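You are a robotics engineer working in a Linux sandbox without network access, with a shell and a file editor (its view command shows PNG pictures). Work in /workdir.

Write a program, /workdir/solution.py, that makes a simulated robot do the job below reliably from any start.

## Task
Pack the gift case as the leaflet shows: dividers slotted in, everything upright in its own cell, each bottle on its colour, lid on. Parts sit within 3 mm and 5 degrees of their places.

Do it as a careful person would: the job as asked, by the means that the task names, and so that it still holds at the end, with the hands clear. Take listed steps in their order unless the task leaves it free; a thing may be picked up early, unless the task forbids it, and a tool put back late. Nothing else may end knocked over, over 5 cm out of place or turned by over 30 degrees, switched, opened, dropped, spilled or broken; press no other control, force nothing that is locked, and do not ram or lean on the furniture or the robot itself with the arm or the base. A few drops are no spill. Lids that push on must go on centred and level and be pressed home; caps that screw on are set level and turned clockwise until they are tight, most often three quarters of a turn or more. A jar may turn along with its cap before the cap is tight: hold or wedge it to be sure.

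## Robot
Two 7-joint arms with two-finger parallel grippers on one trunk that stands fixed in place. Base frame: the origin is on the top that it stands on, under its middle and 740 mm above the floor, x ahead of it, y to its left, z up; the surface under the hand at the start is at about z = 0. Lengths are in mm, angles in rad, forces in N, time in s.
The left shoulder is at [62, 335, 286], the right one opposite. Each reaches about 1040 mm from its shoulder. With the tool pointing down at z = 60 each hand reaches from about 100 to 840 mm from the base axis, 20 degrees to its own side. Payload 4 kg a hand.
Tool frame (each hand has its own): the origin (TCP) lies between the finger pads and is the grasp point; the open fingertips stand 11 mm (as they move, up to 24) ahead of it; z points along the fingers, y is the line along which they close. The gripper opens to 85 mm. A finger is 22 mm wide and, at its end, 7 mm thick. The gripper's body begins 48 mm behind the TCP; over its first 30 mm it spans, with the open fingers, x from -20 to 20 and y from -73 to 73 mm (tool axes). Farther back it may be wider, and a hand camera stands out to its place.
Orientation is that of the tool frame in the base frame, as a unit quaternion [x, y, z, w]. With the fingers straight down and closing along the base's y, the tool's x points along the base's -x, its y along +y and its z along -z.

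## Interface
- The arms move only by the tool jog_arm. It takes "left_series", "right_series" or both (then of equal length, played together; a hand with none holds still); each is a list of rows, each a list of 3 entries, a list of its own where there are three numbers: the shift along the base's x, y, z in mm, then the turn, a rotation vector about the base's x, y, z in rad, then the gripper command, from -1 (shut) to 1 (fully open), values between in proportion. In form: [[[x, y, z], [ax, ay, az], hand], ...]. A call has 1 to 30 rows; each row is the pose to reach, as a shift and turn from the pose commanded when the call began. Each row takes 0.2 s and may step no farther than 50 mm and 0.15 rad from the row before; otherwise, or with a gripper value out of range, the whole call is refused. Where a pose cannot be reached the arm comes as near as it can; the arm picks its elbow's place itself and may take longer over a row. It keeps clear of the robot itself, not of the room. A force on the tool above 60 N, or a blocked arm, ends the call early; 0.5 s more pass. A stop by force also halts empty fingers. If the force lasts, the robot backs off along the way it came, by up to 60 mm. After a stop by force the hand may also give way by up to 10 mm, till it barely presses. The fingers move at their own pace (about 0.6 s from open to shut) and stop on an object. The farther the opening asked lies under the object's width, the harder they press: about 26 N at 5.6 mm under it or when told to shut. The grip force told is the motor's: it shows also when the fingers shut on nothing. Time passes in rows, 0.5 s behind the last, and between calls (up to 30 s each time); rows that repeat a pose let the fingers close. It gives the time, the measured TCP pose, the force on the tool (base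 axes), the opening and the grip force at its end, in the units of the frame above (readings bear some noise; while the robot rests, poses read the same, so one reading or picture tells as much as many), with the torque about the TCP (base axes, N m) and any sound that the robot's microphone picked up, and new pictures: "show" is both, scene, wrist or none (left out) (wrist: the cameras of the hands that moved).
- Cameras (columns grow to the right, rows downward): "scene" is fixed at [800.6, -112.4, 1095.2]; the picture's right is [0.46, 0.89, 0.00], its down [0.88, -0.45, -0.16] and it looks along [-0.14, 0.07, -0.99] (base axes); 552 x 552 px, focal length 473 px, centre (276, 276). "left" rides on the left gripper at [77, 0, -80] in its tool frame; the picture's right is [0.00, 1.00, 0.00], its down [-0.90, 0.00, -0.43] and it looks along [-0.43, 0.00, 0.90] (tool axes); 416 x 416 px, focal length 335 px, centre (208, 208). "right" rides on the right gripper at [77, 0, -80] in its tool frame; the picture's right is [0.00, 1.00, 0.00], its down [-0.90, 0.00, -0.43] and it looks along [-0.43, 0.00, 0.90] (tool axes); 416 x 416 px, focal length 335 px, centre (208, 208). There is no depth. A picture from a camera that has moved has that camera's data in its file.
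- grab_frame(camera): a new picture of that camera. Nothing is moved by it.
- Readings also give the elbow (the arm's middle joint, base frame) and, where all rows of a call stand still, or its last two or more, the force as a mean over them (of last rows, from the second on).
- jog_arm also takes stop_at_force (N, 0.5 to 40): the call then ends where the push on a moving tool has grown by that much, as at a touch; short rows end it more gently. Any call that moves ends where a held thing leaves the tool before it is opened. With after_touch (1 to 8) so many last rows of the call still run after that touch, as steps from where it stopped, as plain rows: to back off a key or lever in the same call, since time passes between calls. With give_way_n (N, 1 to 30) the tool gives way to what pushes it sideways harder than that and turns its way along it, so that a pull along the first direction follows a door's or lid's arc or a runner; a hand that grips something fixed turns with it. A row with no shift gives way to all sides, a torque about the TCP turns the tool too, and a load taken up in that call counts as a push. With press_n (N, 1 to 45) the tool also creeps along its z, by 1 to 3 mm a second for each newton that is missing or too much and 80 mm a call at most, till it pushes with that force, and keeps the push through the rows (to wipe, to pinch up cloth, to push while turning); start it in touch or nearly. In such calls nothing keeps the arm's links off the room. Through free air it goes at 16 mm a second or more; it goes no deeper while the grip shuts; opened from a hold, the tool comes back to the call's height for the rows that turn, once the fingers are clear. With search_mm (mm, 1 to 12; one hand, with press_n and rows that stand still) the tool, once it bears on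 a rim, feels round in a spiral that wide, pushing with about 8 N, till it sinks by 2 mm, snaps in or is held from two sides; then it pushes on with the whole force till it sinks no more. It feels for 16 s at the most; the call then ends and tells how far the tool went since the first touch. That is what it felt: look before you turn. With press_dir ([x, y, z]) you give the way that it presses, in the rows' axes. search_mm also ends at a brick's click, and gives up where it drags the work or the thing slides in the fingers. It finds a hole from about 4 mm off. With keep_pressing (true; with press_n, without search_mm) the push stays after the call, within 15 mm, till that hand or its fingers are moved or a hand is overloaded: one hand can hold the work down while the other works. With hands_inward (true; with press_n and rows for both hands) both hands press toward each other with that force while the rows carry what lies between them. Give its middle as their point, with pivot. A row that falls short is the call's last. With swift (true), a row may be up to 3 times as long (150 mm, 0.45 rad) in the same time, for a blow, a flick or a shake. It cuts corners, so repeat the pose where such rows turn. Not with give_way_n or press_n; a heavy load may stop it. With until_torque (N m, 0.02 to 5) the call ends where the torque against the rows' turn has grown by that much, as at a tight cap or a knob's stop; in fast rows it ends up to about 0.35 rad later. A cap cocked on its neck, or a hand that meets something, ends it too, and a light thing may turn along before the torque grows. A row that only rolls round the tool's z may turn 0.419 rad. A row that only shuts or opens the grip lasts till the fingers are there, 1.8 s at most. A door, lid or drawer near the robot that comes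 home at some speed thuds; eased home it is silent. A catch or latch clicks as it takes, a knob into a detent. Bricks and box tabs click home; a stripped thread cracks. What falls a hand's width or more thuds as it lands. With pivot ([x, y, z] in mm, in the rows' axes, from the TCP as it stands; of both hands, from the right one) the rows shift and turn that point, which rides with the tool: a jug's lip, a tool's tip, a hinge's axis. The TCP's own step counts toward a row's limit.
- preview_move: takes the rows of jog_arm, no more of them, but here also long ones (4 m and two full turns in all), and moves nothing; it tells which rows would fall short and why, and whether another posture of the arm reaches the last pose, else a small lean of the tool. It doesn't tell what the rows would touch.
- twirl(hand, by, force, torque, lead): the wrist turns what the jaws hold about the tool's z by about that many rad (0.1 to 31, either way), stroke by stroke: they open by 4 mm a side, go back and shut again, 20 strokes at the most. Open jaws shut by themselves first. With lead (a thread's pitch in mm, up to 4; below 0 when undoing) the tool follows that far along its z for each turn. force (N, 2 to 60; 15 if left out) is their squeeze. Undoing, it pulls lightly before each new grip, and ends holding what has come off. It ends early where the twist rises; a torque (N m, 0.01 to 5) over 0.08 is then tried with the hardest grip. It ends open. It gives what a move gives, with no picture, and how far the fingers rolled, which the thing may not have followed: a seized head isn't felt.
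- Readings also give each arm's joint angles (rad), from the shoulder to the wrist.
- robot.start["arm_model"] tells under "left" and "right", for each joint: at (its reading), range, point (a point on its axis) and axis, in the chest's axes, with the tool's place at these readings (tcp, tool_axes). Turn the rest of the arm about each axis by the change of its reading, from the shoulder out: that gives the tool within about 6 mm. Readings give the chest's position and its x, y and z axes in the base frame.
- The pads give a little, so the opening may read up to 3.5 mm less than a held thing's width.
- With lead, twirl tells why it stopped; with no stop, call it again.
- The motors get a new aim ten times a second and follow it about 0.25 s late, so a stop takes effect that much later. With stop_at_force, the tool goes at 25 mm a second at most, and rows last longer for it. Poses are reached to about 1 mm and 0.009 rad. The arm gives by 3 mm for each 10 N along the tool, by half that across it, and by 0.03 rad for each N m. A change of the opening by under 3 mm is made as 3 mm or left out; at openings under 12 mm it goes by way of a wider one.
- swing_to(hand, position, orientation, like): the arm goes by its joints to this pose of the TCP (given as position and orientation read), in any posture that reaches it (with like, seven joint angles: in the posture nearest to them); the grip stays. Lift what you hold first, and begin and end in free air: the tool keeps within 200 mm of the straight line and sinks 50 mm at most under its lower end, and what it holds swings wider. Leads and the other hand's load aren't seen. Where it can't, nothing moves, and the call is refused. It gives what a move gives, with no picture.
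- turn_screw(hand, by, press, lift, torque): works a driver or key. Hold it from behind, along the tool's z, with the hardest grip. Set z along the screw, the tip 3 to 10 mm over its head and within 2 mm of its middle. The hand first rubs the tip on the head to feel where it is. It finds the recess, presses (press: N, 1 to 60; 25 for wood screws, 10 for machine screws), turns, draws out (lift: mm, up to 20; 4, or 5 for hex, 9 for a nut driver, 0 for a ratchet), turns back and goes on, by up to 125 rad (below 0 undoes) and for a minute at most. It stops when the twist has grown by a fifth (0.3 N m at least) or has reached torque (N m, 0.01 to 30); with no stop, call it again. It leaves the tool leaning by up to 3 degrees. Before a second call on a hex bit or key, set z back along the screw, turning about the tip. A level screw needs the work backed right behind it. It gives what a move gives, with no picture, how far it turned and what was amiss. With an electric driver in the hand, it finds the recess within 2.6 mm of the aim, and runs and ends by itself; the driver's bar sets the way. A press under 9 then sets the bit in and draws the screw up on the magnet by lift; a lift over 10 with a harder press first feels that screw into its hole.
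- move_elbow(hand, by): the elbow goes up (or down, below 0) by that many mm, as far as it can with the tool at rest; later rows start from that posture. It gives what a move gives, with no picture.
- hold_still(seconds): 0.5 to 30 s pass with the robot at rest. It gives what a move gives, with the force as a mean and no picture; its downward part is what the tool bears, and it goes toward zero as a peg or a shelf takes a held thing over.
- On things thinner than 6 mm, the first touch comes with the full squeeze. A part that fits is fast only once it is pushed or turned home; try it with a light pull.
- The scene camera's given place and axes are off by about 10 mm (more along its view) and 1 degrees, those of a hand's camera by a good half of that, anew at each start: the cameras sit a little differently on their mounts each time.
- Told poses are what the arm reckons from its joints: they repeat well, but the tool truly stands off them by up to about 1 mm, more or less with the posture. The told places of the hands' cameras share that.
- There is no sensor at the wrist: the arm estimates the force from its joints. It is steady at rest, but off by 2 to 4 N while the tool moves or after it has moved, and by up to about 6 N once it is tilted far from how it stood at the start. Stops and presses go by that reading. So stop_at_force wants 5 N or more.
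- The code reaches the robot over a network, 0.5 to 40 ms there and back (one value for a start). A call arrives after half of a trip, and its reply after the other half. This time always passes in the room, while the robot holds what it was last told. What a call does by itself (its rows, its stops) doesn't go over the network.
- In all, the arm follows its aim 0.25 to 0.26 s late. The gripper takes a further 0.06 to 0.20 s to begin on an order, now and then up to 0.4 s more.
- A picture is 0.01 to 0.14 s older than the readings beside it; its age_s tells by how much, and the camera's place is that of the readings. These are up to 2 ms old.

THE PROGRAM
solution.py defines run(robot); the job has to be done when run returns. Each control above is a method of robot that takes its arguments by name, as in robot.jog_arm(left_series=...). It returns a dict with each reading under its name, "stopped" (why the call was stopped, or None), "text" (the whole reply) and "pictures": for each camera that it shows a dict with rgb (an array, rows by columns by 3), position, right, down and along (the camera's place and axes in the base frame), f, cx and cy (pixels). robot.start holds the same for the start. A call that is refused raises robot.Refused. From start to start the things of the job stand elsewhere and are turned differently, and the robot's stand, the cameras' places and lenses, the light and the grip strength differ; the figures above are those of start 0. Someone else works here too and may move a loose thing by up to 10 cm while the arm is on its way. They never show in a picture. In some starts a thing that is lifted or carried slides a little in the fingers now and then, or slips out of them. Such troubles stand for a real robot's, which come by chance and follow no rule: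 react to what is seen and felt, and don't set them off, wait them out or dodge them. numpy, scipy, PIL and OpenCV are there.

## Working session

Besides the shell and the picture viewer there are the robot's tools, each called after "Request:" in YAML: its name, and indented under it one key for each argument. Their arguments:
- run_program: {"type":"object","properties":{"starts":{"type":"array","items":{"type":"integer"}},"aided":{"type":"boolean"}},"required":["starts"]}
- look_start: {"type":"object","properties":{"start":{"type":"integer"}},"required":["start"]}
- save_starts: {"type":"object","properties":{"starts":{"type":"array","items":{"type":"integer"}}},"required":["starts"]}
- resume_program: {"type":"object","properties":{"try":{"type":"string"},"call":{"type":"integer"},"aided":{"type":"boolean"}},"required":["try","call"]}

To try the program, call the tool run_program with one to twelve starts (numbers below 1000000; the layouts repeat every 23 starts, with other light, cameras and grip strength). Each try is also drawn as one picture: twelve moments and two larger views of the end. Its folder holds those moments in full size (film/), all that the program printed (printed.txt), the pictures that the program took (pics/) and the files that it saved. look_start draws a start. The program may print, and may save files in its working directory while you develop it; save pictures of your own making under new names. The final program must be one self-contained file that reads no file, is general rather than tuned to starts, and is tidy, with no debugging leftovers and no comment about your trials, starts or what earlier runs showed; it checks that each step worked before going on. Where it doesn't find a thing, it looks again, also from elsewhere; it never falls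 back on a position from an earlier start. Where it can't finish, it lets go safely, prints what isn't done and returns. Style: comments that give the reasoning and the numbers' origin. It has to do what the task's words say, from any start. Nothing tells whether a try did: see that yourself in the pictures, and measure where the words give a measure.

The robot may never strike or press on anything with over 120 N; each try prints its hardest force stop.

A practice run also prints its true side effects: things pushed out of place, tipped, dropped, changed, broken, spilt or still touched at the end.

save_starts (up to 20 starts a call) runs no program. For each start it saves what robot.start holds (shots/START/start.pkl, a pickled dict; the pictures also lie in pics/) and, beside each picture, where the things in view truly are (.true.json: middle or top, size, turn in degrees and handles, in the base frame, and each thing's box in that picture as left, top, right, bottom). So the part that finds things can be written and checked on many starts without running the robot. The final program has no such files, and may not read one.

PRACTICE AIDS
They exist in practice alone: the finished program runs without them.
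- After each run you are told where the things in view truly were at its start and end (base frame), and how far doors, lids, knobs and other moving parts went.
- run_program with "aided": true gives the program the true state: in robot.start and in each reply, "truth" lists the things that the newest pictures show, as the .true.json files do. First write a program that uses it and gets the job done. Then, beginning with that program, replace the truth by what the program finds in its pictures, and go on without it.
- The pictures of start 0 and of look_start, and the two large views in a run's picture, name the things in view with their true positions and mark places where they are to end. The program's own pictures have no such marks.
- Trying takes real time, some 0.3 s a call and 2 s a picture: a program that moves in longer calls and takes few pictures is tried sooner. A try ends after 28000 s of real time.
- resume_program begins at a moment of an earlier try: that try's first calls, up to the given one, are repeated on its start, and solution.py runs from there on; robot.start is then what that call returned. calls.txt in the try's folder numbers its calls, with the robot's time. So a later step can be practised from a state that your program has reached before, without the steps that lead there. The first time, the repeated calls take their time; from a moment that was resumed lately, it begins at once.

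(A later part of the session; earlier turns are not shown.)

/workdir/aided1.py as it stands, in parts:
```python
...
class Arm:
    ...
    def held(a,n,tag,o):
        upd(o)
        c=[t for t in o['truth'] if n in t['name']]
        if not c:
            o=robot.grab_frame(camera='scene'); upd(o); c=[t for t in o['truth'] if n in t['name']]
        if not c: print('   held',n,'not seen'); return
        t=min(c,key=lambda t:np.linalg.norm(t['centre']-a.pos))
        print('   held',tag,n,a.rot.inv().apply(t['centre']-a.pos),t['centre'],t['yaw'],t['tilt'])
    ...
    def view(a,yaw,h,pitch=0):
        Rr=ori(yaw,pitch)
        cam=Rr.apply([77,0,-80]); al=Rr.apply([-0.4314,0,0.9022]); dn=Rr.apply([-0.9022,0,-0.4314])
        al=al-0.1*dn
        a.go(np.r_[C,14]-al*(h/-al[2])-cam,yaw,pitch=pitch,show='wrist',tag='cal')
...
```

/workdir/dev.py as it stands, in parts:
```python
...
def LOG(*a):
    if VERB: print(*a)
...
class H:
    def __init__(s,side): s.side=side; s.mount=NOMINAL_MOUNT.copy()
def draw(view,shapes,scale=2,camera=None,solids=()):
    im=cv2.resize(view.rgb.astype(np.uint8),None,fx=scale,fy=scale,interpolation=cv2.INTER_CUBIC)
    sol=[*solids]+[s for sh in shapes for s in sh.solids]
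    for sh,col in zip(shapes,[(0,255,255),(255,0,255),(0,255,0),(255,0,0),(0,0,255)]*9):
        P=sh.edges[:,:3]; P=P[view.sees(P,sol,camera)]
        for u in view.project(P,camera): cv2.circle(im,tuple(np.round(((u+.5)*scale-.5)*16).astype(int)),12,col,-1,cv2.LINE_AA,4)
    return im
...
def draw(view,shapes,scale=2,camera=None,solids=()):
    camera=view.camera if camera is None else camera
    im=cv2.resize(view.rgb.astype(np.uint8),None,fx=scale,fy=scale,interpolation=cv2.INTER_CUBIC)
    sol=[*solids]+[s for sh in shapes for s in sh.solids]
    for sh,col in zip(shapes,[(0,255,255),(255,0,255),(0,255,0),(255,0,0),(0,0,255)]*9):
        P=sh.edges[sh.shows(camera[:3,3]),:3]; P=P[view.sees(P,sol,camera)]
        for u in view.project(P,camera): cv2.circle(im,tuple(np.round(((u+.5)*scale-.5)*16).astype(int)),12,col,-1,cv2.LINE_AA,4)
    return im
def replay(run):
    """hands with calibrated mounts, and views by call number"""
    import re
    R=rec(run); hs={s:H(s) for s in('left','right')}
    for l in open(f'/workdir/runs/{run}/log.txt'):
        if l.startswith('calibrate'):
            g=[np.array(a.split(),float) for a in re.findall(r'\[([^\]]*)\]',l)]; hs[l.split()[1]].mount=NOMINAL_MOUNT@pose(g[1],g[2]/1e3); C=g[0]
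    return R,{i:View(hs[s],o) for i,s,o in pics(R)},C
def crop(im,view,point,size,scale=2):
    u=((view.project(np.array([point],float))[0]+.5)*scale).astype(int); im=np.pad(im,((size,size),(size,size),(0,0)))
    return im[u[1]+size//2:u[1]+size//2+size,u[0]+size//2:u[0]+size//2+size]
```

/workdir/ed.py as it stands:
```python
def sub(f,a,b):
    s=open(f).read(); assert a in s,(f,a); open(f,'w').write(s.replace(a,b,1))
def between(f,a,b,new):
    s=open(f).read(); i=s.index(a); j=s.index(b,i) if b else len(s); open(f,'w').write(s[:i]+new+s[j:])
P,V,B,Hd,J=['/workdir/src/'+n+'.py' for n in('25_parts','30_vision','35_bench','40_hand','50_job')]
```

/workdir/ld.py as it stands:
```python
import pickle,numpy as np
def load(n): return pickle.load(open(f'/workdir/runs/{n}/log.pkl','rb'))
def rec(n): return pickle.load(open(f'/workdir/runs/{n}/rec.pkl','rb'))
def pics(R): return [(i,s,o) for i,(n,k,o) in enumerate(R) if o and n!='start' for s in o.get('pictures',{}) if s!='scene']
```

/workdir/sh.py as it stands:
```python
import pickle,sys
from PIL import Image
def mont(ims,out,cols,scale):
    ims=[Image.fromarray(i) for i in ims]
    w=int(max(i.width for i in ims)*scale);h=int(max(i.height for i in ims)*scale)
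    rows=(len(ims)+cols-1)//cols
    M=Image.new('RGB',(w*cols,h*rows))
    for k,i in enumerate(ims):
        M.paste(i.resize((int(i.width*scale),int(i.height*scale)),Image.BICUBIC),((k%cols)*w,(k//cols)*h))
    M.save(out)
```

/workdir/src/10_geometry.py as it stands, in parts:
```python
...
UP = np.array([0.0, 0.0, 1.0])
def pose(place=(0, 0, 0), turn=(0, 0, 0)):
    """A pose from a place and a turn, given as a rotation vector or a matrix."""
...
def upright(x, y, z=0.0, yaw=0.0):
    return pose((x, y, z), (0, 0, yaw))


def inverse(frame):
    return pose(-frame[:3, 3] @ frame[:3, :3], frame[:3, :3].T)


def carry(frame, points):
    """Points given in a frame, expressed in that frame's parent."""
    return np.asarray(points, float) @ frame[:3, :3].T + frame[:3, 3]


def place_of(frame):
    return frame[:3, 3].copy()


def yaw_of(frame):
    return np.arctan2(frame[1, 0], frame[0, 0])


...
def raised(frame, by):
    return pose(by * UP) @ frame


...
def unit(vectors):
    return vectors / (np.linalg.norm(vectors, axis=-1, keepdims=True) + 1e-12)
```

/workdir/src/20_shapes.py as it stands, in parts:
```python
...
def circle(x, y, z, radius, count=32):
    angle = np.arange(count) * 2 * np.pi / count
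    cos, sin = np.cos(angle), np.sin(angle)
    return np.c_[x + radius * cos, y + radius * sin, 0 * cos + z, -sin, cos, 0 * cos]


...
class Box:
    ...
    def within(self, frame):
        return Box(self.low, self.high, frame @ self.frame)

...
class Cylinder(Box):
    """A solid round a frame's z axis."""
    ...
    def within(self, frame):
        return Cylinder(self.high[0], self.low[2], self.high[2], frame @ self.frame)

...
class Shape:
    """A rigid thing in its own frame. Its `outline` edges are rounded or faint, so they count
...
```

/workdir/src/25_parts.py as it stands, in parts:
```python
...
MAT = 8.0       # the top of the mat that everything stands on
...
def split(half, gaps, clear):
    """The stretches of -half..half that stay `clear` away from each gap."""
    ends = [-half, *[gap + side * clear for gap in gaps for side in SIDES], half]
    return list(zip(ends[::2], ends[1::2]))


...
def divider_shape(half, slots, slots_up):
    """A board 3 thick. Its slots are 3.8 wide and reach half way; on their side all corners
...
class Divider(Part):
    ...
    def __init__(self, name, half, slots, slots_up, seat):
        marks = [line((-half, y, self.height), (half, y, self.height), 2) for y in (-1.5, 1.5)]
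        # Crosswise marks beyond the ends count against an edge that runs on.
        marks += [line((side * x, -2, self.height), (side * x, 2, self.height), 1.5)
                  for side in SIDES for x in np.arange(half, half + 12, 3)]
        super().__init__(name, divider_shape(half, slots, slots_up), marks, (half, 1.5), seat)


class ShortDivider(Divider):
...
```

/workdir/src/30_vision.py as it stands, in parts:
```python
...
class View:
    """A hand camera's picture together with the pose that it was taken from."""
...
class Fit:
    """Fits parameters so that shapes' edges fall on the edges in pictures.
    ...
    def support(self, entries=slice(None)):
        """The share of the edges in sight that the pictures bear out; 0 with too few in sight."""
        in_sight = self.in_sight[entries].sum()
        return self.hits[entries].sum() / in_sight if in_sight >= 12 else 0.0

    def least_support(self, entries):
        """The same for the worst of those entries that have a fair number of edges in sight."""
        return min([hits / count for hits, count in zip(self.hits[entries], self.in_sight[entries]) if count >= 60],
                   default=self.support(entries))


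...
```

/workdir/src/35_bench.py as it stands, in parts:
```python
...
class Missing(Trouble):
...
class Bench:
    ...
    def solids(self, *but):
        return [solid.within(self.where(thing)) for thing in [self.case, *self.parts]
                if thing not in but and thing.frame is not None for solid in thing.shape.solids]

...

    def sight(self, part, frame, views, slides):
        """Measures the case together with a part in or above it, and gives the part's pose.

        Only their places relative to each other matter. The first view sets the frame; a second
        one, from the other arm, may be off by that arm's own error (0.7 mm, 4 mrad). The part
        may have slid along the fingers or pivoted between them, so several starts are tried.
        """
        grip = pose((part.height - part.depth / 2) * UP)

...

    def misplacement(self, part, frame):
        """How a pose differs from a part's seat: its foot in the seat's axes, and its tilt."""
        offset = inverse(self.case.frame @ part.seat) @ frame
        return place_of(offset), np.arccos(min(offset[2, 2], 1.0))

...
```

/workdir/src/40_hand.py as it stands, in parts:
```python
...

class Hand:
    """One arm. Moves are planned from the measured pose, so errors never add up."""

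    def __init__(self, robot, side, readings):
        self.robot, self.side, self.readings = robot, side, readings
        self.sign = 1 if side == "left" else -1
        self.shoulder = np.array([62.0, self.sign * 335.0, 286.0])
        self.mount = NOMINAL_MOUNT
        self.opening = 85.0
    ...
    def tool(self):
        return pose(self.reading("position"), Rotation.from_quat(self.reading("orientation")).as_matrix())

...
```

```bash
cd /workdir && python - <<'EOF'
import json,pickle
for t in json.load(open('shots/6/pics/000_scene.true.json'))['things'][5:]: print(t)
L=pickle.load(open('runs/008_start0/log.pkl','rb')) if __import__('os').path.exists('runs/008_start0/log.pkl') else None
import glob; print(glob.glob('runs/008*'))
f=glob.glob('runs/008*/log.pkl')[0]; L=pickle.load(open(f,'rb'))
print(L[-8][0],L[-8][2]['truth'][:4])
EOF
```

```text
{'name': 'cherry gift bottle', 'centre': [696.0, 235.0, 55.0], 'size': [39.0, 39.0, 94.0], 'yaw': -12.0, 'tilt': 0, 'foot_top_z': [8.0, 102.0], 'box': [401, 221, 423, 261]}
{'name': 'ginger gift bottle', 'centre': [626.0, -47.0, 55.0], 'size': [39.0, 39.0, 94.0], 'yaw': 9.0, 'tilt': 0, 'foot_top_z': [8.0, 102.0], 'box': [300, 266, 320, 308]}
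{'name': 'lemon gift bottle', 'centre': [453.0, 260.0, 55.0], 'size': [39.0, 39.0, 94.0], 'yaw': 20.0, 'tilt': 0, 'foot_top_z': [8.0, 102.0], 'box': [329, 179, 346, 215]}
{'name': 'mint gift bottle', 'centre': [646.0, 333.0, 55.0], 'size': [39.0, 39.0, 94.0], 'yaw': 6.0, 'tilt': 0, 'foot_top_z': [8.0, 102.0], 'box': [405, 196, 426, 231]}
{'name': 'vanilla gift bottle', 'centre': [570.0, 215.0, 55.0], 'size': [39.0, 39.0, 94.0], 'yaw': 161.0, 'tilt': 0, 'foot_top_z': [8.0, 102.0], 'box': [353, 203, 372, 242]}
{'name': 'cinnamon gift bottle', 'centre': [430.0, -30.0, 55.0], 'size': [39.0, 39.0, 94.0], 'yaw': -101.0, 'tilt': 0, 'foot_top_z': [8.0, 102.0], 'box': [242, 223, 260, 262]}
{'name': 'elderberry gift bottle', 'centre': [635.0, 170.0, 55.0], 'size': [39.0, 39.0, 94.0], 'yaw': 56.0, 'tilt': 0, 'foot_top_z': [8.0, 102.0], 'box': [364, 222, 384, 262]}
{'name': 'lavender gift bottle', 'centre': [391.0, 64.0, 55.0], 'size': [39.0, 39.0, 94.0], 'yaw': -5.0, 'tilt': 0, 'foot_top_z': [8.0, 102.0], 'box': [260, 200, 276, 238]}
{'name': 'recipe tube', 'centre': [510.0, 334.0, 53.0], 'size': [34.0, 34.0, 90.0], 'yaw': -107.0, 'tilt': 0, 'foot_top_z': [8.0, 98.0], 'box': [364, 177, 380, 212]}
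{'name': 'bar measure', 'centre': [635.0, 240.0, 51.0], 'size': [36.0, 36.0, 86.0], 'yaw': 90.0, 'tilt': 0, 'foot_top_z': [8.0, 94.0], 'box': [383, 212, 401, 249]}
{'name': 'gift case lid', 'centre': [450.0, -370.0, 56.0], 'size': [244.0, 109.0, 96.0], 'yaw': 90.0, 'tilt': 0, 'foot_top_z': [8.0, 104.0], 'box': [50, 271, 200, 397]}
['runs/008_start8', 'runs/008_start6', 'runs/008_start3', 'runs/008_start1', 'runs/008_start18', 'runs/008_start2']
vanilla over [{'name': 'long divider', 'centre': [526.0, 20.0, 42.0], 'size': [227.0, 3.0, 56.0], 'yaw': 90.0, 'tilt': 0, 'foot_top_z': [14.0, 70.0]}, {'name': 'short divider', 'centre': [526.0, 88.0, 42.0], 'size': [92.0, 3.0, 56.0], 'yaw': 180.0, 'tilt': 0, 'foot_top_z': [14.0, 70.0]}, {'name': 'short divider', 'centre': [525.0, 42.0, 42.0], 'size': [92.0, 3.0, 56.0], 'yaw': 180.0, 'tilt': 0, 'foot_top_z': [14.0, 70.0]}, {'name': 'short divider', 'centre': [526.0, -21.0, 72.0], 'size': [92.0, 3.0, 56.0], 'yaw': -176.0, 'tilt': 90, 'foot_top_z': [70.0, 73.0]}]
```

```bash
cd /workdir && cat >> dev.py <<'EOF'

_RP={}
def sights(run):
    if run not in _RP: _RP[run]=replay(run)
    return pickle.load(open(f'/workdir/runs/{run}/sights.pkl','rb')),_RP[run][1]
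def bench_at(d):
    b=Bench(); b.case.frame=d['state']['case'].copy()
    for p,(f,k) in zip(b.parts,d['state']['parts']): p.frame,p.packed=f,k
    return b,b.parts[d['part']]
EOF
cat > t20.py <<'EOF'
from dev import *
ims=[]
for run,name,k in (('014_start26','measure',1),('014_start26','recipe tube',1),('014_start31','recipe tube',1),('014_start26','orange bottle',1),('014_start26','cream bottle',1),('014_start26','recipe tube',3)):
    S,V=sights(run); d=[d for d in S if d['name']==name][k]; b,p=bench_at(d); v=V[d['views'][0]]
    ims.append(draw(v,[p.shape.within(d['res']),b.case.shape.within(d['case'])],scale=2,solids=b.solids(b.case,p)))
mont(ims,'v/a.png',3,0.8)
EOF
python t20.py
```

```text
(no output)
```

View /workdir/v/a.png

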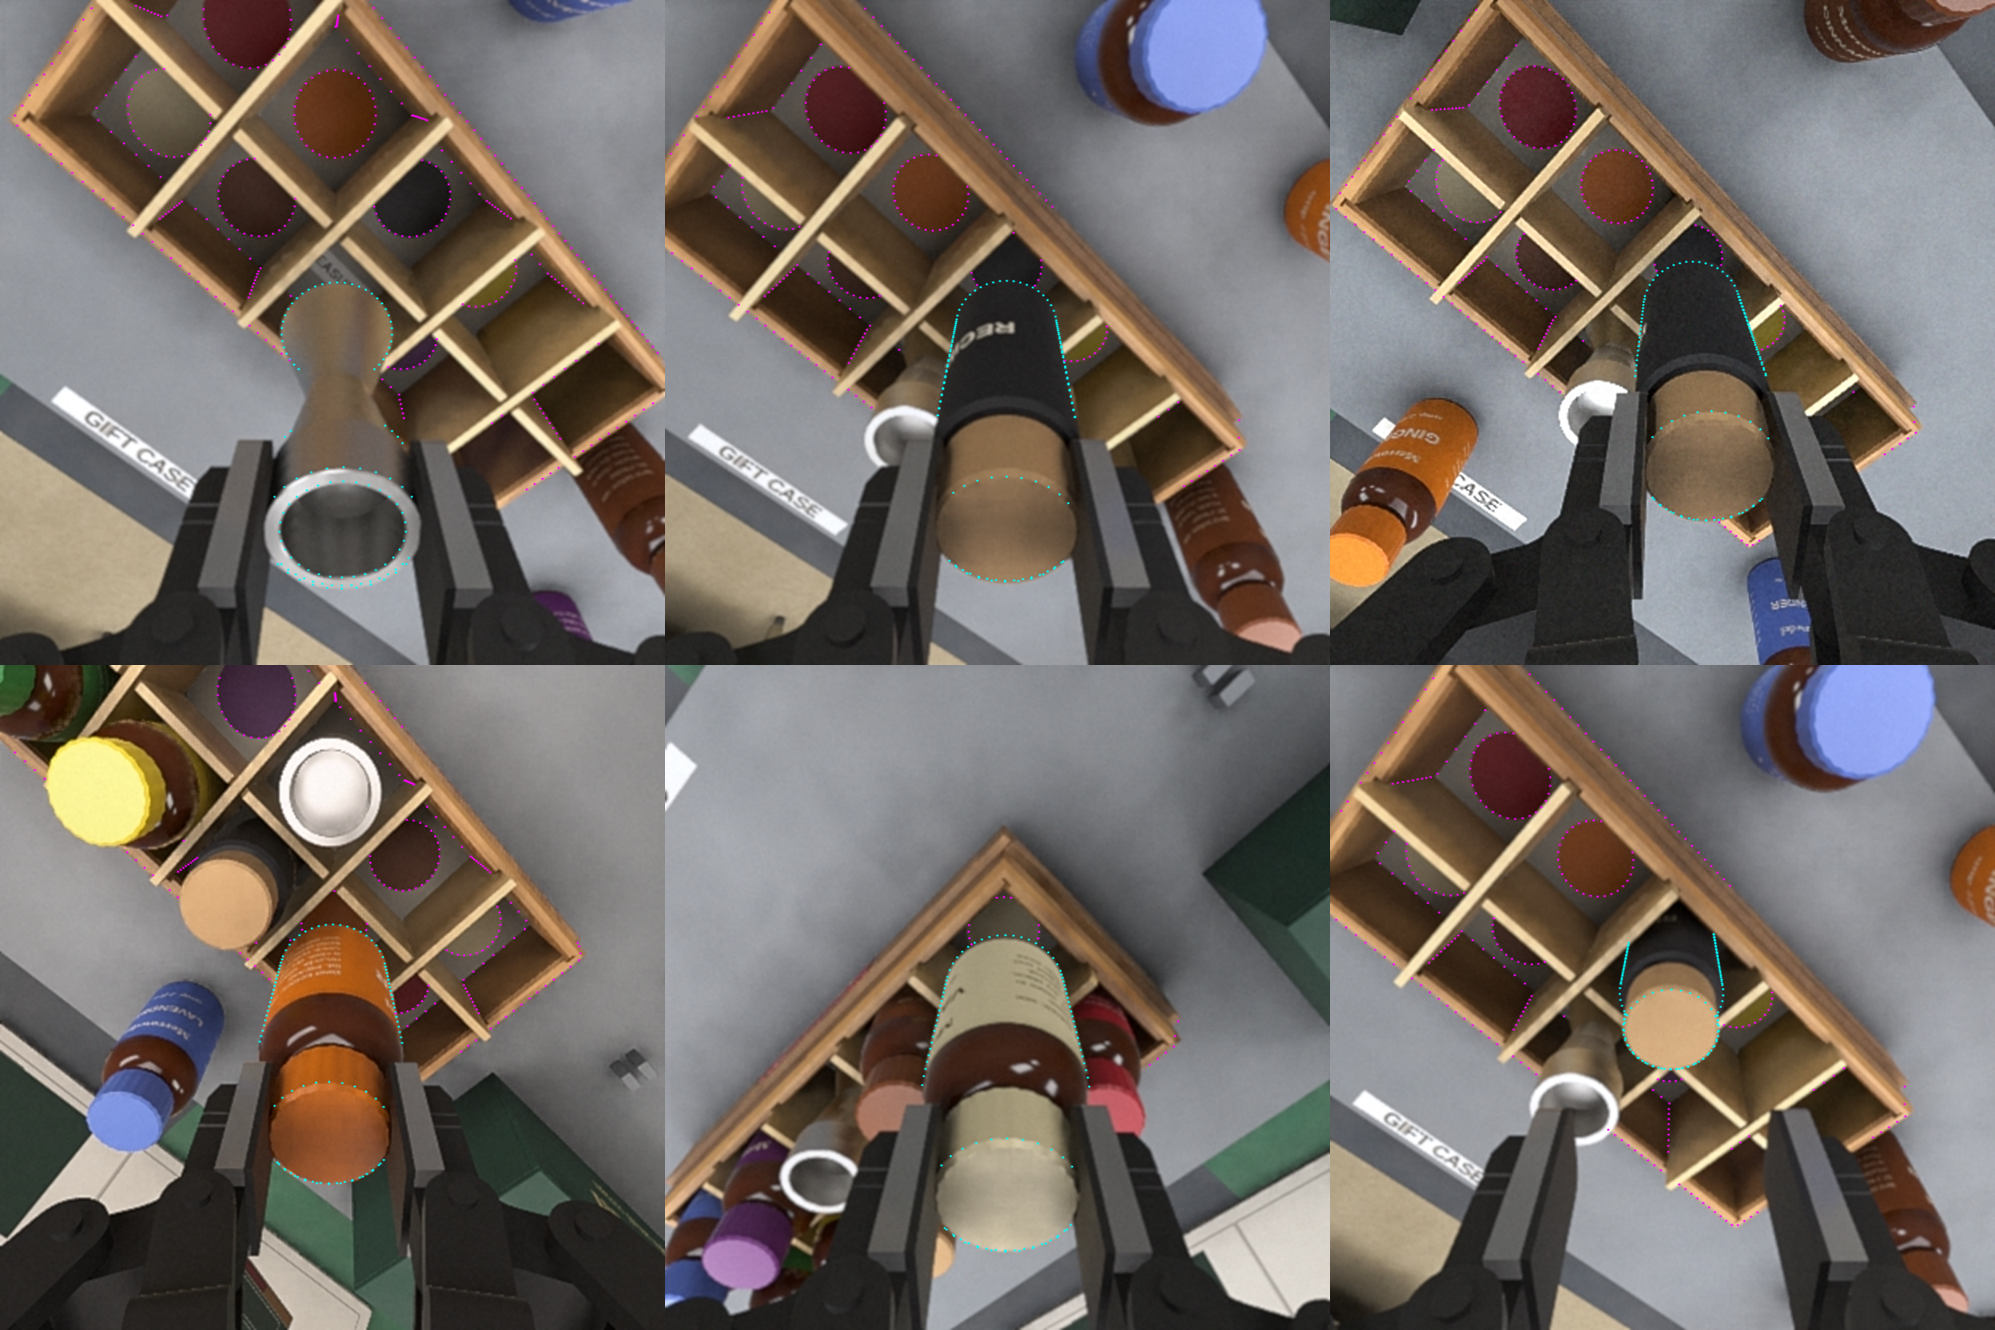

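```bash
cd /workdir && python - <<'EOF'
from ed import *
between(B,'    def sight(self','    def misplacement','''    def sight(self, part, frame, views, doubt, starts):
        """Measures the case together with a part in or above it, and gives the part's pose.

        Only their places relative to each other matter. The first view sets the frame; a second
        one, from the other arm, may be off by that arm's own error (0.7 mm, 4 mrad). `doubt` is
        that of the part's pose about its grip, and `starts` are the ways to try in which it may
        have moved there: (along its length, up, pivoted).
        """
        grip = pose((part.height - part.depth / 2) * UP)
        case = self.case.shape
        for divider in self.parts:  # their tops stay in sight when bottles hide most of the case
            if isinstance(divider, Divider) and divider.packed:
                case += Shape([divider.top]).within(divider.seat)

        def stage(x):
            cameras = [views[0].camera] + [view.camera @ pose(x[10:13], x[13:]) for view in views[1:]]
            placed = frame @ grip @ pose(x[4:7], x[7:10]) @ inverse(grip)
            return [(view, camera, shape, where) for view, camera in zip(views, cameras)
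                    for shape, where in ((case, upright(*x[:4])), (part.shape, placed))]

        of_case, of_part = np.s_[0::2], np.s_[1::2]
        doubt = [3, 3, 0.5, 0.02, *doubt] + ([0.7] * 3 + [0.004] * 3) * len(views[1:])
        solids, fits = self.solids(self.case, part) + views[0].fingers * len(views[1:]), []
        for moves in starts:
            start = np.zeros(len(doubt))
            start[[0, 1, 2, 3, 4, 6, 8]] = *place_of(self.case.frame), yaw_of(self.case.frame), *moves
            fits.append(Fit(stage, start, doubt, (7, 5, 3, 2, 1.5, 1.5), solids))
            if min(fits[-1].support(of_case), fits[-1].support(of_part)) > 0.82:
                break
        fit = max(fits, key=lambda fit: fit.support(of_case) + fit.support(of_part))
        LOG("sight", len(fits), "sup", fit.hits / np.maximum(fit.in_sight, 1), fit.in_sight, "dcase", fit.x[:3] - place_of(self.case.frame), round(1e3 * (fit.x[3] - yaw_of(self.case.frame)), 1), "dpart", fit.x[4:7], (fit.x[7:10] * 1e3).round())
        if fit.least_support(of_case) < self.case.proof:
            raise Missing(self.case)
        self.case.frame = upright(*fit.x[:2], MAT, fit.x[3])
        if fit.support(of_part) < part.proof:
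            raise Missing(part)
        return raised(stage(fit.x)[1][3], MAT - fit.x[2])

''')
sub(P,'''        super().__init__(name, divider_shape(half, slots, slots_up), marks, (half, 1.5), seat)
''','''        super().__init__(name, divider_shape(half, slots, slots_up), marks, (half, 1.5), seat)
        self.top = self.shape.edges[self.shape.edges[:, 2] == self.height]
''')
sub(Hd,'''class Hand:''','''def pinched(held):
    """A pose in the tool frame, squared to the pads. They are flat and centre what they hold, so
    it can only slide and pivot between them."""
    y, z = np.array([0, np.sign(held[1, 1]), 0]), unit(held[:3, 2] * (1, 0, 1))
    return pose(place_of(held) * (1, 0, 1), np.c_[np.cross(y, z), y, z])


class Hand:''')
EOF
cat > t21.py <<'EOF'
import dev
from dev import *
np.set_printoptions(precision=2,suppress=True,linewidth=200)
last=[]
dev.LOG=lambda *a: last.append(a)
import sys
var={'free':(1.5,.5,4,.003,.04,.003),'tight':(1.5,.5,4,.003,.004,.003),'mid':(1.0,.5,4,.003,.008,.003)}
res={k:[] for k in var}
for run in ('014_start26','014_start31','014_start41','013_start25','013_start41'):
    S,V=sights(run)
    for i,d in enumerate(S):
        if d['caller']!='measure' or d['part']<5 or d['part']>14: continue
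        if S[i-1]['caller']=='measure' and S[i-1]['part']==d['part']: continue
        d2=S[i+1]; held=inverse(d['tool'])@d['frame']
        out=[]
        for k,doubt in var.items():
            b,p=bench_at(d2); v=V[d2['views'][0]]
            try: r=b.sight(p,v.tool@pinched(held),[v],doubt,[(0,0,0),(0,-4,0),(0,-8,0)])
            except Missing as e: out.append('missing'); continue
            h=inverse(v.tool)@r; dd=place_of(h)-place_of(held); res[k].append(dd)
            out.append(f"{dd} piv {last[-1][-1][1]:4.0f} sup {last[-1][3]}")
        print(run[-2:],f"{d['name'][:7]:7}",last[-1][4],*out,sep=' | ')
for k,v in res.items(): print(k,np.mean(v,0),np.std(v,0))
EOF
time python t21.py
```

```text
bash:  3905 Killed                     python t21.py

real	4m18.235s
user	0m30.565s
sys	1m55.586s
```

```bash
cd /workdir && free -g | head -2 && python - <<'EOF'
from ed import *
sub('dev.py',"return R,{i:View(hs[s],o) for i,s,o in pics(R)},C","return R,Lazy({i:(hs[s],o) for i,s,o in pics(R)},hs),C")
sub('dev.py',"def replay(run):","""class Lazy:
    def __init__(s,d,hs): s.d=d; s.hands=hs
    def __getitem__(s,i): return View(*s.d[i])
    def keys(s): return s.d.keys()
def replay(run):""")
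sub('dev.py',"    if run not in _RP: _RP[run]=replay(run)","    if run not in _RP: _RP.clear(); _RP[run]=replay(run)")
EOF
time python t21.py
```

```text
               total        used        free      shared  buff/cache   available
Mem:               3           0           3           0           0           3
26 | measure | [703 113] | [ 0.7  -0.06 -1.08] piv  -14 sup [0.85 0.73] | [ 0.51 -0.01  0.04] piv   -5 sup [0.85 0.64] | [ 0.42  0.01 -0.04] piv   -7 sup [0.84 0.67]
26 | recipe  | [445 115] | [-0.77  0.02  1.85] piv    5 sup [0.85 0.66] | [-0.64 -0.07  1.44] piv    0 sup [0.84 0.65] | [-0.63 -0.04  1.39] piv   -0 sup [0.84 0.64]
26 | recipe  | [438 115] | [-3.49  0.08  0.96] piv  -28 sup [0.84 0.77] | [-2.39  0.06  1.77] piv    0 sup [0.84 0.74] | [-1.53  0.29  0.56] piv   -8 sup [0.84 0.7 ]
26 | green b | [322 115] | [ 0.35  0.15 -0.89] piv   -9 sup [0.79 0.92] | [ 1.27  0.07 -0.99] piv   -1 sup [0.8  0.79] | [ 1.    0.09 -0.94] piv   -2 sup [0.79 0.83]
26 | green b | [319 116] | [-0.15  0.36 -1.31] piv   -7 sup [0.78 0.9 ] | [ 0.32  0.32 -1.28] piv   -1 sup [0.79 0.84] | [ 0.18  0.31 -1.24] piv   -2 sup [0.79 0.84]
26 | yellow  | [345 115] | [ 1.55  0.18 -1.14] piv    2 sup [0.84 0.72] | [ 1.47  0.17 -1.18] piv    1 sup [0.84 0.72] | [ 1.34  0.18 -0.99] piv    2 sup [0.84 0.73]
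26 | orange  | [473  97] | [ 0.51  0.05 -0.4 ] piv  -10 sup [0.94 0.81] | [ 0.12 -0.12  0.76] piv   -1 sup [0.94 0.74] | [ 0.13 -0.15  0.63] piv   -2 sup [0.94 0.76]
26 | red bot | [ 87 117] | [ 0.14  0.12 -0.33] piv   -4 sup [0.9  0.96] | [ 0.49  0.11 -0.34] piv   -0 sup [0.9  0.88] | [ 0.19  0.12 -0.27] piv   -2 sup [0.9  0.91]
26 | blue bo | [245 117] | [ 2.08  1.03 -0.25] piv    5 sup [0.82 0.76] | [ 1.92  1.04 -0.31] piv    2 sup [0.82 0.76] | [ 1.99  1.05 -0.22] piv    4 sup [0.82 0.78]
26 | purple  | [273 117] | [ 0.74 -0.06 -2.36] piv  -12 sup [0.87 0.79] | [ 1.54 -0.12 -2.06] piv    1 sup [0.87 0.76] | [ 1.19 -0.08 -2.08] piv   -3 sup [0.85 0.75]
26 | brown b | [226 117] | [ 0.5   0.04 -0.76] piv   -0 sup [0.81 0.95] | [ 0.53  0.04 -0.77] piv    0 sup [0.81 0.95] | [ 0.5   0.04 -0.74] piv    0 sup [0.81 0.95]
26 | brown b | [352  96] | [-0.48  0.31  0.53] piv   -7 sup [0.91 0.92] | [-0.2   0.28  0.61] piv   -3 sup [0.91 0.94] | [-0.34  0.28  0.55] piv   -6 sup [0.91 0.92]
26 | cream b | [ 66 116] | [ 1.53 -0.07 -1.33] piv    3 sup [0.82 0.78] | [ 1.44 -0.07 -1.39] piv    2 sup [0.79 0.79] | [ 1.46 -0.06 -1.29] piv    3 sup [0.82 0.78]
26 | cream b | [290  96] | [-0.17 -0.61 -0.33] piv  -10 sup [0.94 0.82] | [ 0.6  -0.46 -0.43] piv   -2 sup [0.94 0.83] | [-0.09 -0.59 -0.25] piv   -8 sup [0.94 0.83]
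31 | measure | [677 113] | [-0.3   0.29 -1.98] piv  -15 sup [0.88 0.79] | [-0.58  0.39 -0.59] piv   -6 sup [0.88 0.73] | [-0.3   0.3  -1.88] piv  -14 sup [0.88 0.81]
31 | recipe  | [444 133] | [-1.07 -0.18  0.44] piv  -20 sup [0.91 0.81] | [-0.61 -0.16  1.55] piv    2 sup [0.92 0.77] | [-0.53 -0.16  1.61] piv    3 sup [0.92 0.77]
31 | green b | [374  98] | [-0.45 -0.11 -0.25] piv   -9 sup [0.96 0.97] | [-0.39 -0.06 -0.04] piv   -6 sup [0.96 0.97] | [-0.44 -0.09 -0.17] piv   -8 sup [0.96 0.97]
31 | yellow  | [384  98] | [ 0.78  0.41 -0.59] piv   -0 sup [0.82 0.88] | [ 0.94  0.42 -0.66] piv    1 sup [0.82 0.85] | [ 0.82  0.41 -0.56] piv    1 sup [0.82 0.88]
31 | orange  | [535 107] | [0.98 0.32 1.03] piv    2 sup [0.88 0.88] | [0.92 0.32 0.98] piv    1 sup [0.88 0.88] | [0.96 0.31 1.05] piv    2 sup [0.88 0.88]
31 | red bot | [78 97] | [-0.26 -0.06 -2.01] piv   -5 sup [0.94 0.91] | [-0.07 -0.07 -1.93] piv   -2 sup [0.94 0.91] | [-0.2  -0.05 -1.98] piv   -4 sup [0.94 0.91]
31 | red bot | [389 135] | [-0.04  0.02 -0.75] piv   -6 sup [0.84 0.96] | [ 0.2  -0.03 -0.63] piv   -2 sup [0.84 0.96] | [-0.01  0.01 -0.68] piv   -5 sup [0.84 0.97]
31 | blue bo | [371  98] | [-0.07 -0.01  0.48] piv   -4 sup [0.92 0.96] | [ 0.08 -0.01  0.57] piv   -2 sup [0.92 0.95] | [-0.03 -0.01  0.53] piv   -3 sup [0.92 0.96]
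31 | blue bo | [369  97] | [ 0.19 -0.08  0.29] piv   -2 sup [0.91 0.95] | [ 0.23 -0.09  0.35] piv   -1 sup [0.91 0.95] | [ 0.2  -0.09  0.34] piv   -1 sup [0.91 0.95]
31 | purple  | [423  98] | [ 0.51 -0.42 -0.49] piv    1 sup [0.85 0.94] | [ 0.51 -0.42 -0.52] piv    1 sup [0.85 0.94] | [ 0.49 -0.43 -0.46] piv    1 sup [0.85 0.94]
31 | brown b | [341 114] | [ 0.66 -0.54 -0.27] piv    0 sup [0.93 0.94] | [ 0.66 -0.55 -0.28] piv    0 sup [0.93 0.95] | [ 0.66 -0.52 -0.27] piv    0 sup [0.93 0.95]
31 | cream b | [75 98] | [ 0.99 -0.23 -1.65] piv    1 sup [0.85 0.78] | [ 0.99 -0.23 -1.69] piv    1 sup [0.85 0.78] | [ 1.01 -0.23 -1.65] piv    1 sup [0.87 0.78]
31 | cream b | [258 128] | [-0.8  -0.54 -1.17] piv  -12 sup [0.92 0.85] | [ 0.58 -0.28 -1.59] piv   -1 sup [0.92 0.85] | [-0.53 -0.5  -1.17] piv   -9 sup [0.92 0.88]
41 | measure | [706 111] | [-0.25  0.59 -0.92] piv  -11 sup [0.86 0.88] | [-0.43  0.6  -0.02] piv   -4 sup [0.86 0.76] | [-0.33  0.58 -0.56] piv   -9 sup [0.86 0.85]
41 | recipe  | [432 110] | [-2.34  0.38  0.84] piv  -30 sup [0.85 0.78] | [-1.07  0.38  1.99] piv    1 sup [0.84 0.75] | [-1.    0.37  1.99] piv    2 sup [0.85 0.75]
25 | measure | [674 112] | [ 0.01 -0.2  -1.4 ] piv  -10 sup [0.93 0.87] | [-0.08 -0.17 -0.88] piv   -4 sup [0.93 0.83] | [-0.05 -0.19 -1.1 ] piv   -7 sup [0.93 0.86]
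25 | measure | [696 110] | [0.57 0.17 2.36] piv  -10 sup [0.9  0.82] | [0.51 0.2  2.87] piv   -4 sup [0.9  0.81] | [0.54 0.18 2.58] piv   -7 sup [0.9  0.84]
41 | measure | [448 111] | [ 0.58 -0.14 -1.62] piv  -12 sup [0.85 0.82] | [ 0.51 -0.13 -0.75] piv   -4 sup [0.86 0.89] | [ 0.52 -0.15 -1.2 ] piv   -9 sup [0.85 0.86]
free [ 0.09  0.04 -0.45] [1.05 0.33 1.09]
tight [ 0.31  0.04 -0.17] [0.85 0.31 1.18]
mid [ 0.24  0.04 -0.27] [0.75 0.33 1.13]
real	0m33.576s
user	0m33.164s
sys	0m0.457s
```

```bash
cd /workdir && cat > t20.py <<'EOF'
from dev import *
ims=[]
for run,name,k in (('014_start31','measure',1),('014_start31','recipe tube',1),('014_start31','brown bottle',1),('014_start26','recipe tube',1),('014_start26','cream bottle',1),('014_start26','blue bottle',1)):
    S,V=sights(run); L=[d for d in S if d['name']==name]; d=L[k]; b,p=bench_at(d); v=V[d['views'][0]]
    fr=v.tool@pinched(inverse(L[0]['tool'])@L[0]['frame'])
    ims.append(crop(draw(v,[p.shape.within(fr)],scale=5),v,carry(fr,(0,0,p.height-12)),640,5))
mont(ims,'v/a.png',3,1)
EOF
python t20.py
```

```text
(no output)
```

View /workdir/v/a.png

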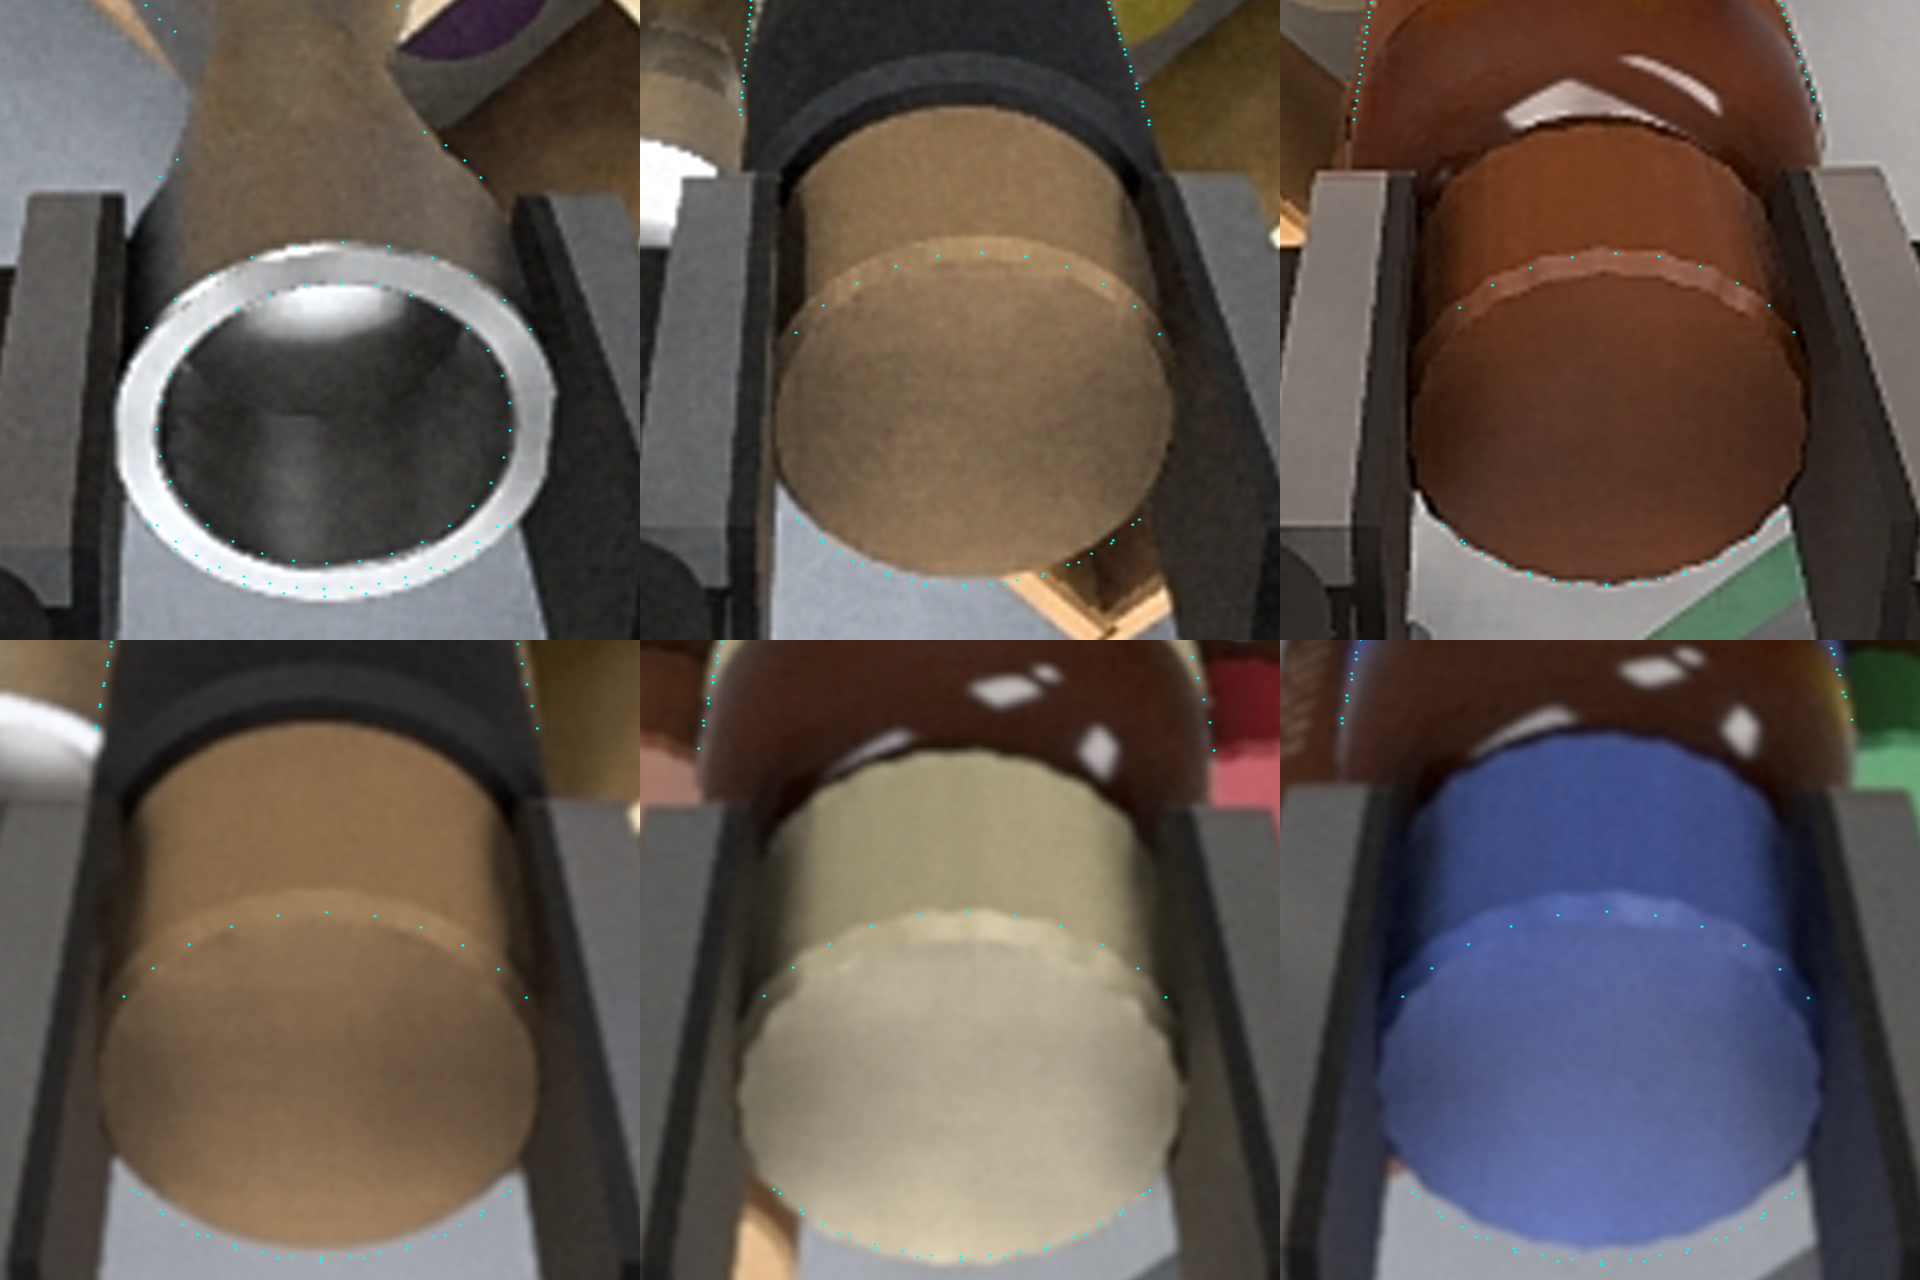

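```bash
cd /workdir && cat > t22.py <<'EOF'
import dev
from dev import *
np.set_printoptions(precision=2,suppress=True,linewidth=200)
last=[]
dev.LOG=lambda *a: last.append(a)
def mk(p,r,dz,low,rb=None):
    if p.name=='measure': stack=[(18,0,1),(r+.4,69,85)]; top=[circle(0,0,86-0.3,q) for q in (r-2.6+(rb or 0),r+.4)]
    else:
        stack=[(17,1,67),(r,72,89)] if 'tube' in p.name else [(19.5,4,62),(r,77,93)]
        top=[circle(0,0,p.height-dz,r)]+([circle(0,0,p.height-(low+2*('tube' in p.name)),r)] if low else [])
    outline=[circle(0,0,z,q,48) for q,lo,hi in stack for z in np.linspace(lo,hi,round((hi-lo)/3)+1)]
    p.shape=Shape(top,[*[Cylinder(q-.1,lo,hi) for q,lo,hi in stack],Cylinder(10,0,p.height-1)],outline)
var={'old':None,'A':(14,1,0),'B':(14,1,18),'C':(13.85,1,18),'D':(14.15,1,18,.2),'E':(14,1.3,18,.3)}
res={}
for run in ('014_start26','014_start31','014_start41','013_start25','013_start41','013_start26'):
    S,V=sights(run)
    for i,d in enumerate(S):
        if d['caller']!='measure' or d['part']<5 or d['part']>14: continue
        if S[i-1]['caller']=='measure' and S[i-1]['part']==d['part']: continue
        held=inverse(d['tool'])@d['frame']
        for d2 in S[i:i+2]:
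          v=V[d2['views'][0]]
          for k,par in var.items():
            b,p=bench_at(d2)
            if par: mk(p,*par)
            try: r=b.sight(p,v.tool@pinched(held),[v],(1.5,.5,4,.003,.04,.003),[(0,0,0),(0,-4,0)])
            except Missing as e: print('missing',k,run,d['name']); continue
            h=inverse(v.tool)@r; dd=place_of(h)-place_of(held)
            res.setdefault((d['name'].split()[-1],k),[]).append([*dd,last[-1][-1][1],last[-1][3][1]])
for k,v in sorted(res.items()): print(k,len(v),np.mean(v,0),np.std(v,0))
EOF
time python t22.py
```

```text
('bottle', 'A') 44 [ 0.15 -0.04  0.03  2.68  0.83] [0.66 0.38 0.82 8.73 0.07]
('bottle', 'B') 44 [ 0.09 -0.03  0.12  3.09  0.78] [0.69 0.39 0.9  8.51 0.06]
('bottle', 'C') 44 [ 0.18 -0.03 -0.32  0.43  0.81] [0.55 0.35 0.72 5.04 0.07]
('bottle', 'D') 44 [ 0.07 -0.04  0.21  1.8   0.77] [ 0.79  0.4   1.08 12.72  0.06]
('bottle', 'E') 44 [ 0.13 -0.02 -0.03  3.66  0.78] [0.7  0.39 1.06 9.86 0.06]
('bottle', 'old') 44 [ 0.21 -0.   -0.54 -5.3   0.89] [0.62 0.34 0.69 4.48 0.08]
('measure', 'A') 14 [  0.1    0.07  -0.55 -10.79   0.8 ] [0.37 0.3  1.48 2.7  0.06]
('measure', 'B') 14 [  0.1    0.07  -0.55 -10.79   0.8 ] [0.37 0.3  1.48 2.7  0.06]
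('measure', 'C') 14 [  0.34   0.06  -1.37 -15.86   0.81] [0.39 0.31 1.51 3.44 0.07]
('measure', 'D') 14 [-0.46  0.1   1.44  2.21  0.73] [0.4  0.35 1.44 1.74 0.06]
('measure', 'E') 14 [-0.33  0.09  0.97 -0.93  0.73] [0.39 0.33 1.39 1.49 0.07]
('measure', 'old') 14 [  0.1    0.07  -0.55 -10.79   0.8 ] [0.37 0.3  1.48 2.7  0.06]
('tube', 'A') 8 [-1.37  0.15  1.41 -6.38  0.8 ] [0.96 0.2  0.22 6.28 0.07]
('tube', 'B') 8 [-1.21  0.14  1.44 -3.62  0.75] [ 0.69  0.2   0.68 11.63  0.06]
('tube', 'C') 8 [-1.56  0.14  1.48 -5.    0.75] [ 1.04  0.18  0.78 17.36  0.04]
('tube', 'D') 8 [-0.98  0.19  1.46 -2.88  0.76] [0.52 0.21 0.48 3.69 0.06]
('tube', 'E') 8 [-1.26  0.14  1.5  -2.62  0.75] [0.87 0.21 0.3  6.16 0.07]
('tube', 'old') 8 [ -1.73   0.13   1.35 -12.75   0.77] [ 1.11  0.17  0.69 17.04  0.06]
real	1m47.719s
user	1m47.608s
sys	0m0.248s
```

```bash
cd /workdir && python - <<'EOF'
s=open('t22.py').read()
a=s.index('def mk'); b=s.index('res={}')
s=s[:a]+'''def mk(p,rt,ri,ro):
    if p.name=='measure': stack=[(18,0,1),(ro,69,85)]; top=[circle(0,0,86-0.3,q) for q in (ri,ro)]
    else:
        stack=[(rt,1,67),(14,72,89)]; top=[circle(0,0,p.height-.5,13.7)]
    outline=[circle(0,0,z,q,48) for q,lo,hi in stack for z in np.linspace(lo,hi,round((hi-lo)/3)+1)]
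    p.shape=Shape(top,[*[Cylinder(q-.1,lo,hi) for q,lo,hi in stack],Cylinder(10,0,p.height-1)],outline)
var={'old':None,'A':(16.85,11.5,14.5),'B':(16.7,11.6,14.5),'C':(16.55,11.6,14.6)}
'''+s[b:]
s=s.replace("d['part']>14","d['part']>6").replace("(1.5,.5,4,.003,.04,.003)","(1.,.5,4,.003,.008,.003)")
open('t22.py','w').write(s)
EOF
time python t22.py
```

```text
('measure', 'A') 14 [-0.1   0.06  0.22 -5.5   0.8 ] [0.33 0.31 1.45 2.53 0.07]
('measure', 'B') 14 [-0.28  0.08  0.84 -2.14  0.77] [0.35 0.33 1.43 1.73 0.06]
('measure', 'C') 14 [-0.25  0.06  0.72 -2.29  0.78] [0.32 0.32 1.42 2.28 0.07]
('measure', 'old') 14 [ 0.02  0.07 -0.17 -7.71  0.8 ] [0.36 0.31 1.47 2.46 0.08]
('tube', 'A') 8 [-0.56  0.12  1.23 -0.25  0.78] [0.58 0.17 0.31 3.23 0.06]
('tube', 'B') 8 [-0.2   0.1   0.84 -1.88  0.8 ] [0.58 0.13 0.32 3.69 0.06]
('tube', 'C') 8 [ 0.17  0.11  0.41 -3.38  0.84] [0.6  0.09 0.42 4.27 0.07]
('tube', 'old') 8 [-0.91  0.18  1.54  0.25  0.74] [0.5  0.21 0.44 3.96 0.06]
real	0m25.931s
user	0m25.832s
sys	0m0.232s
```

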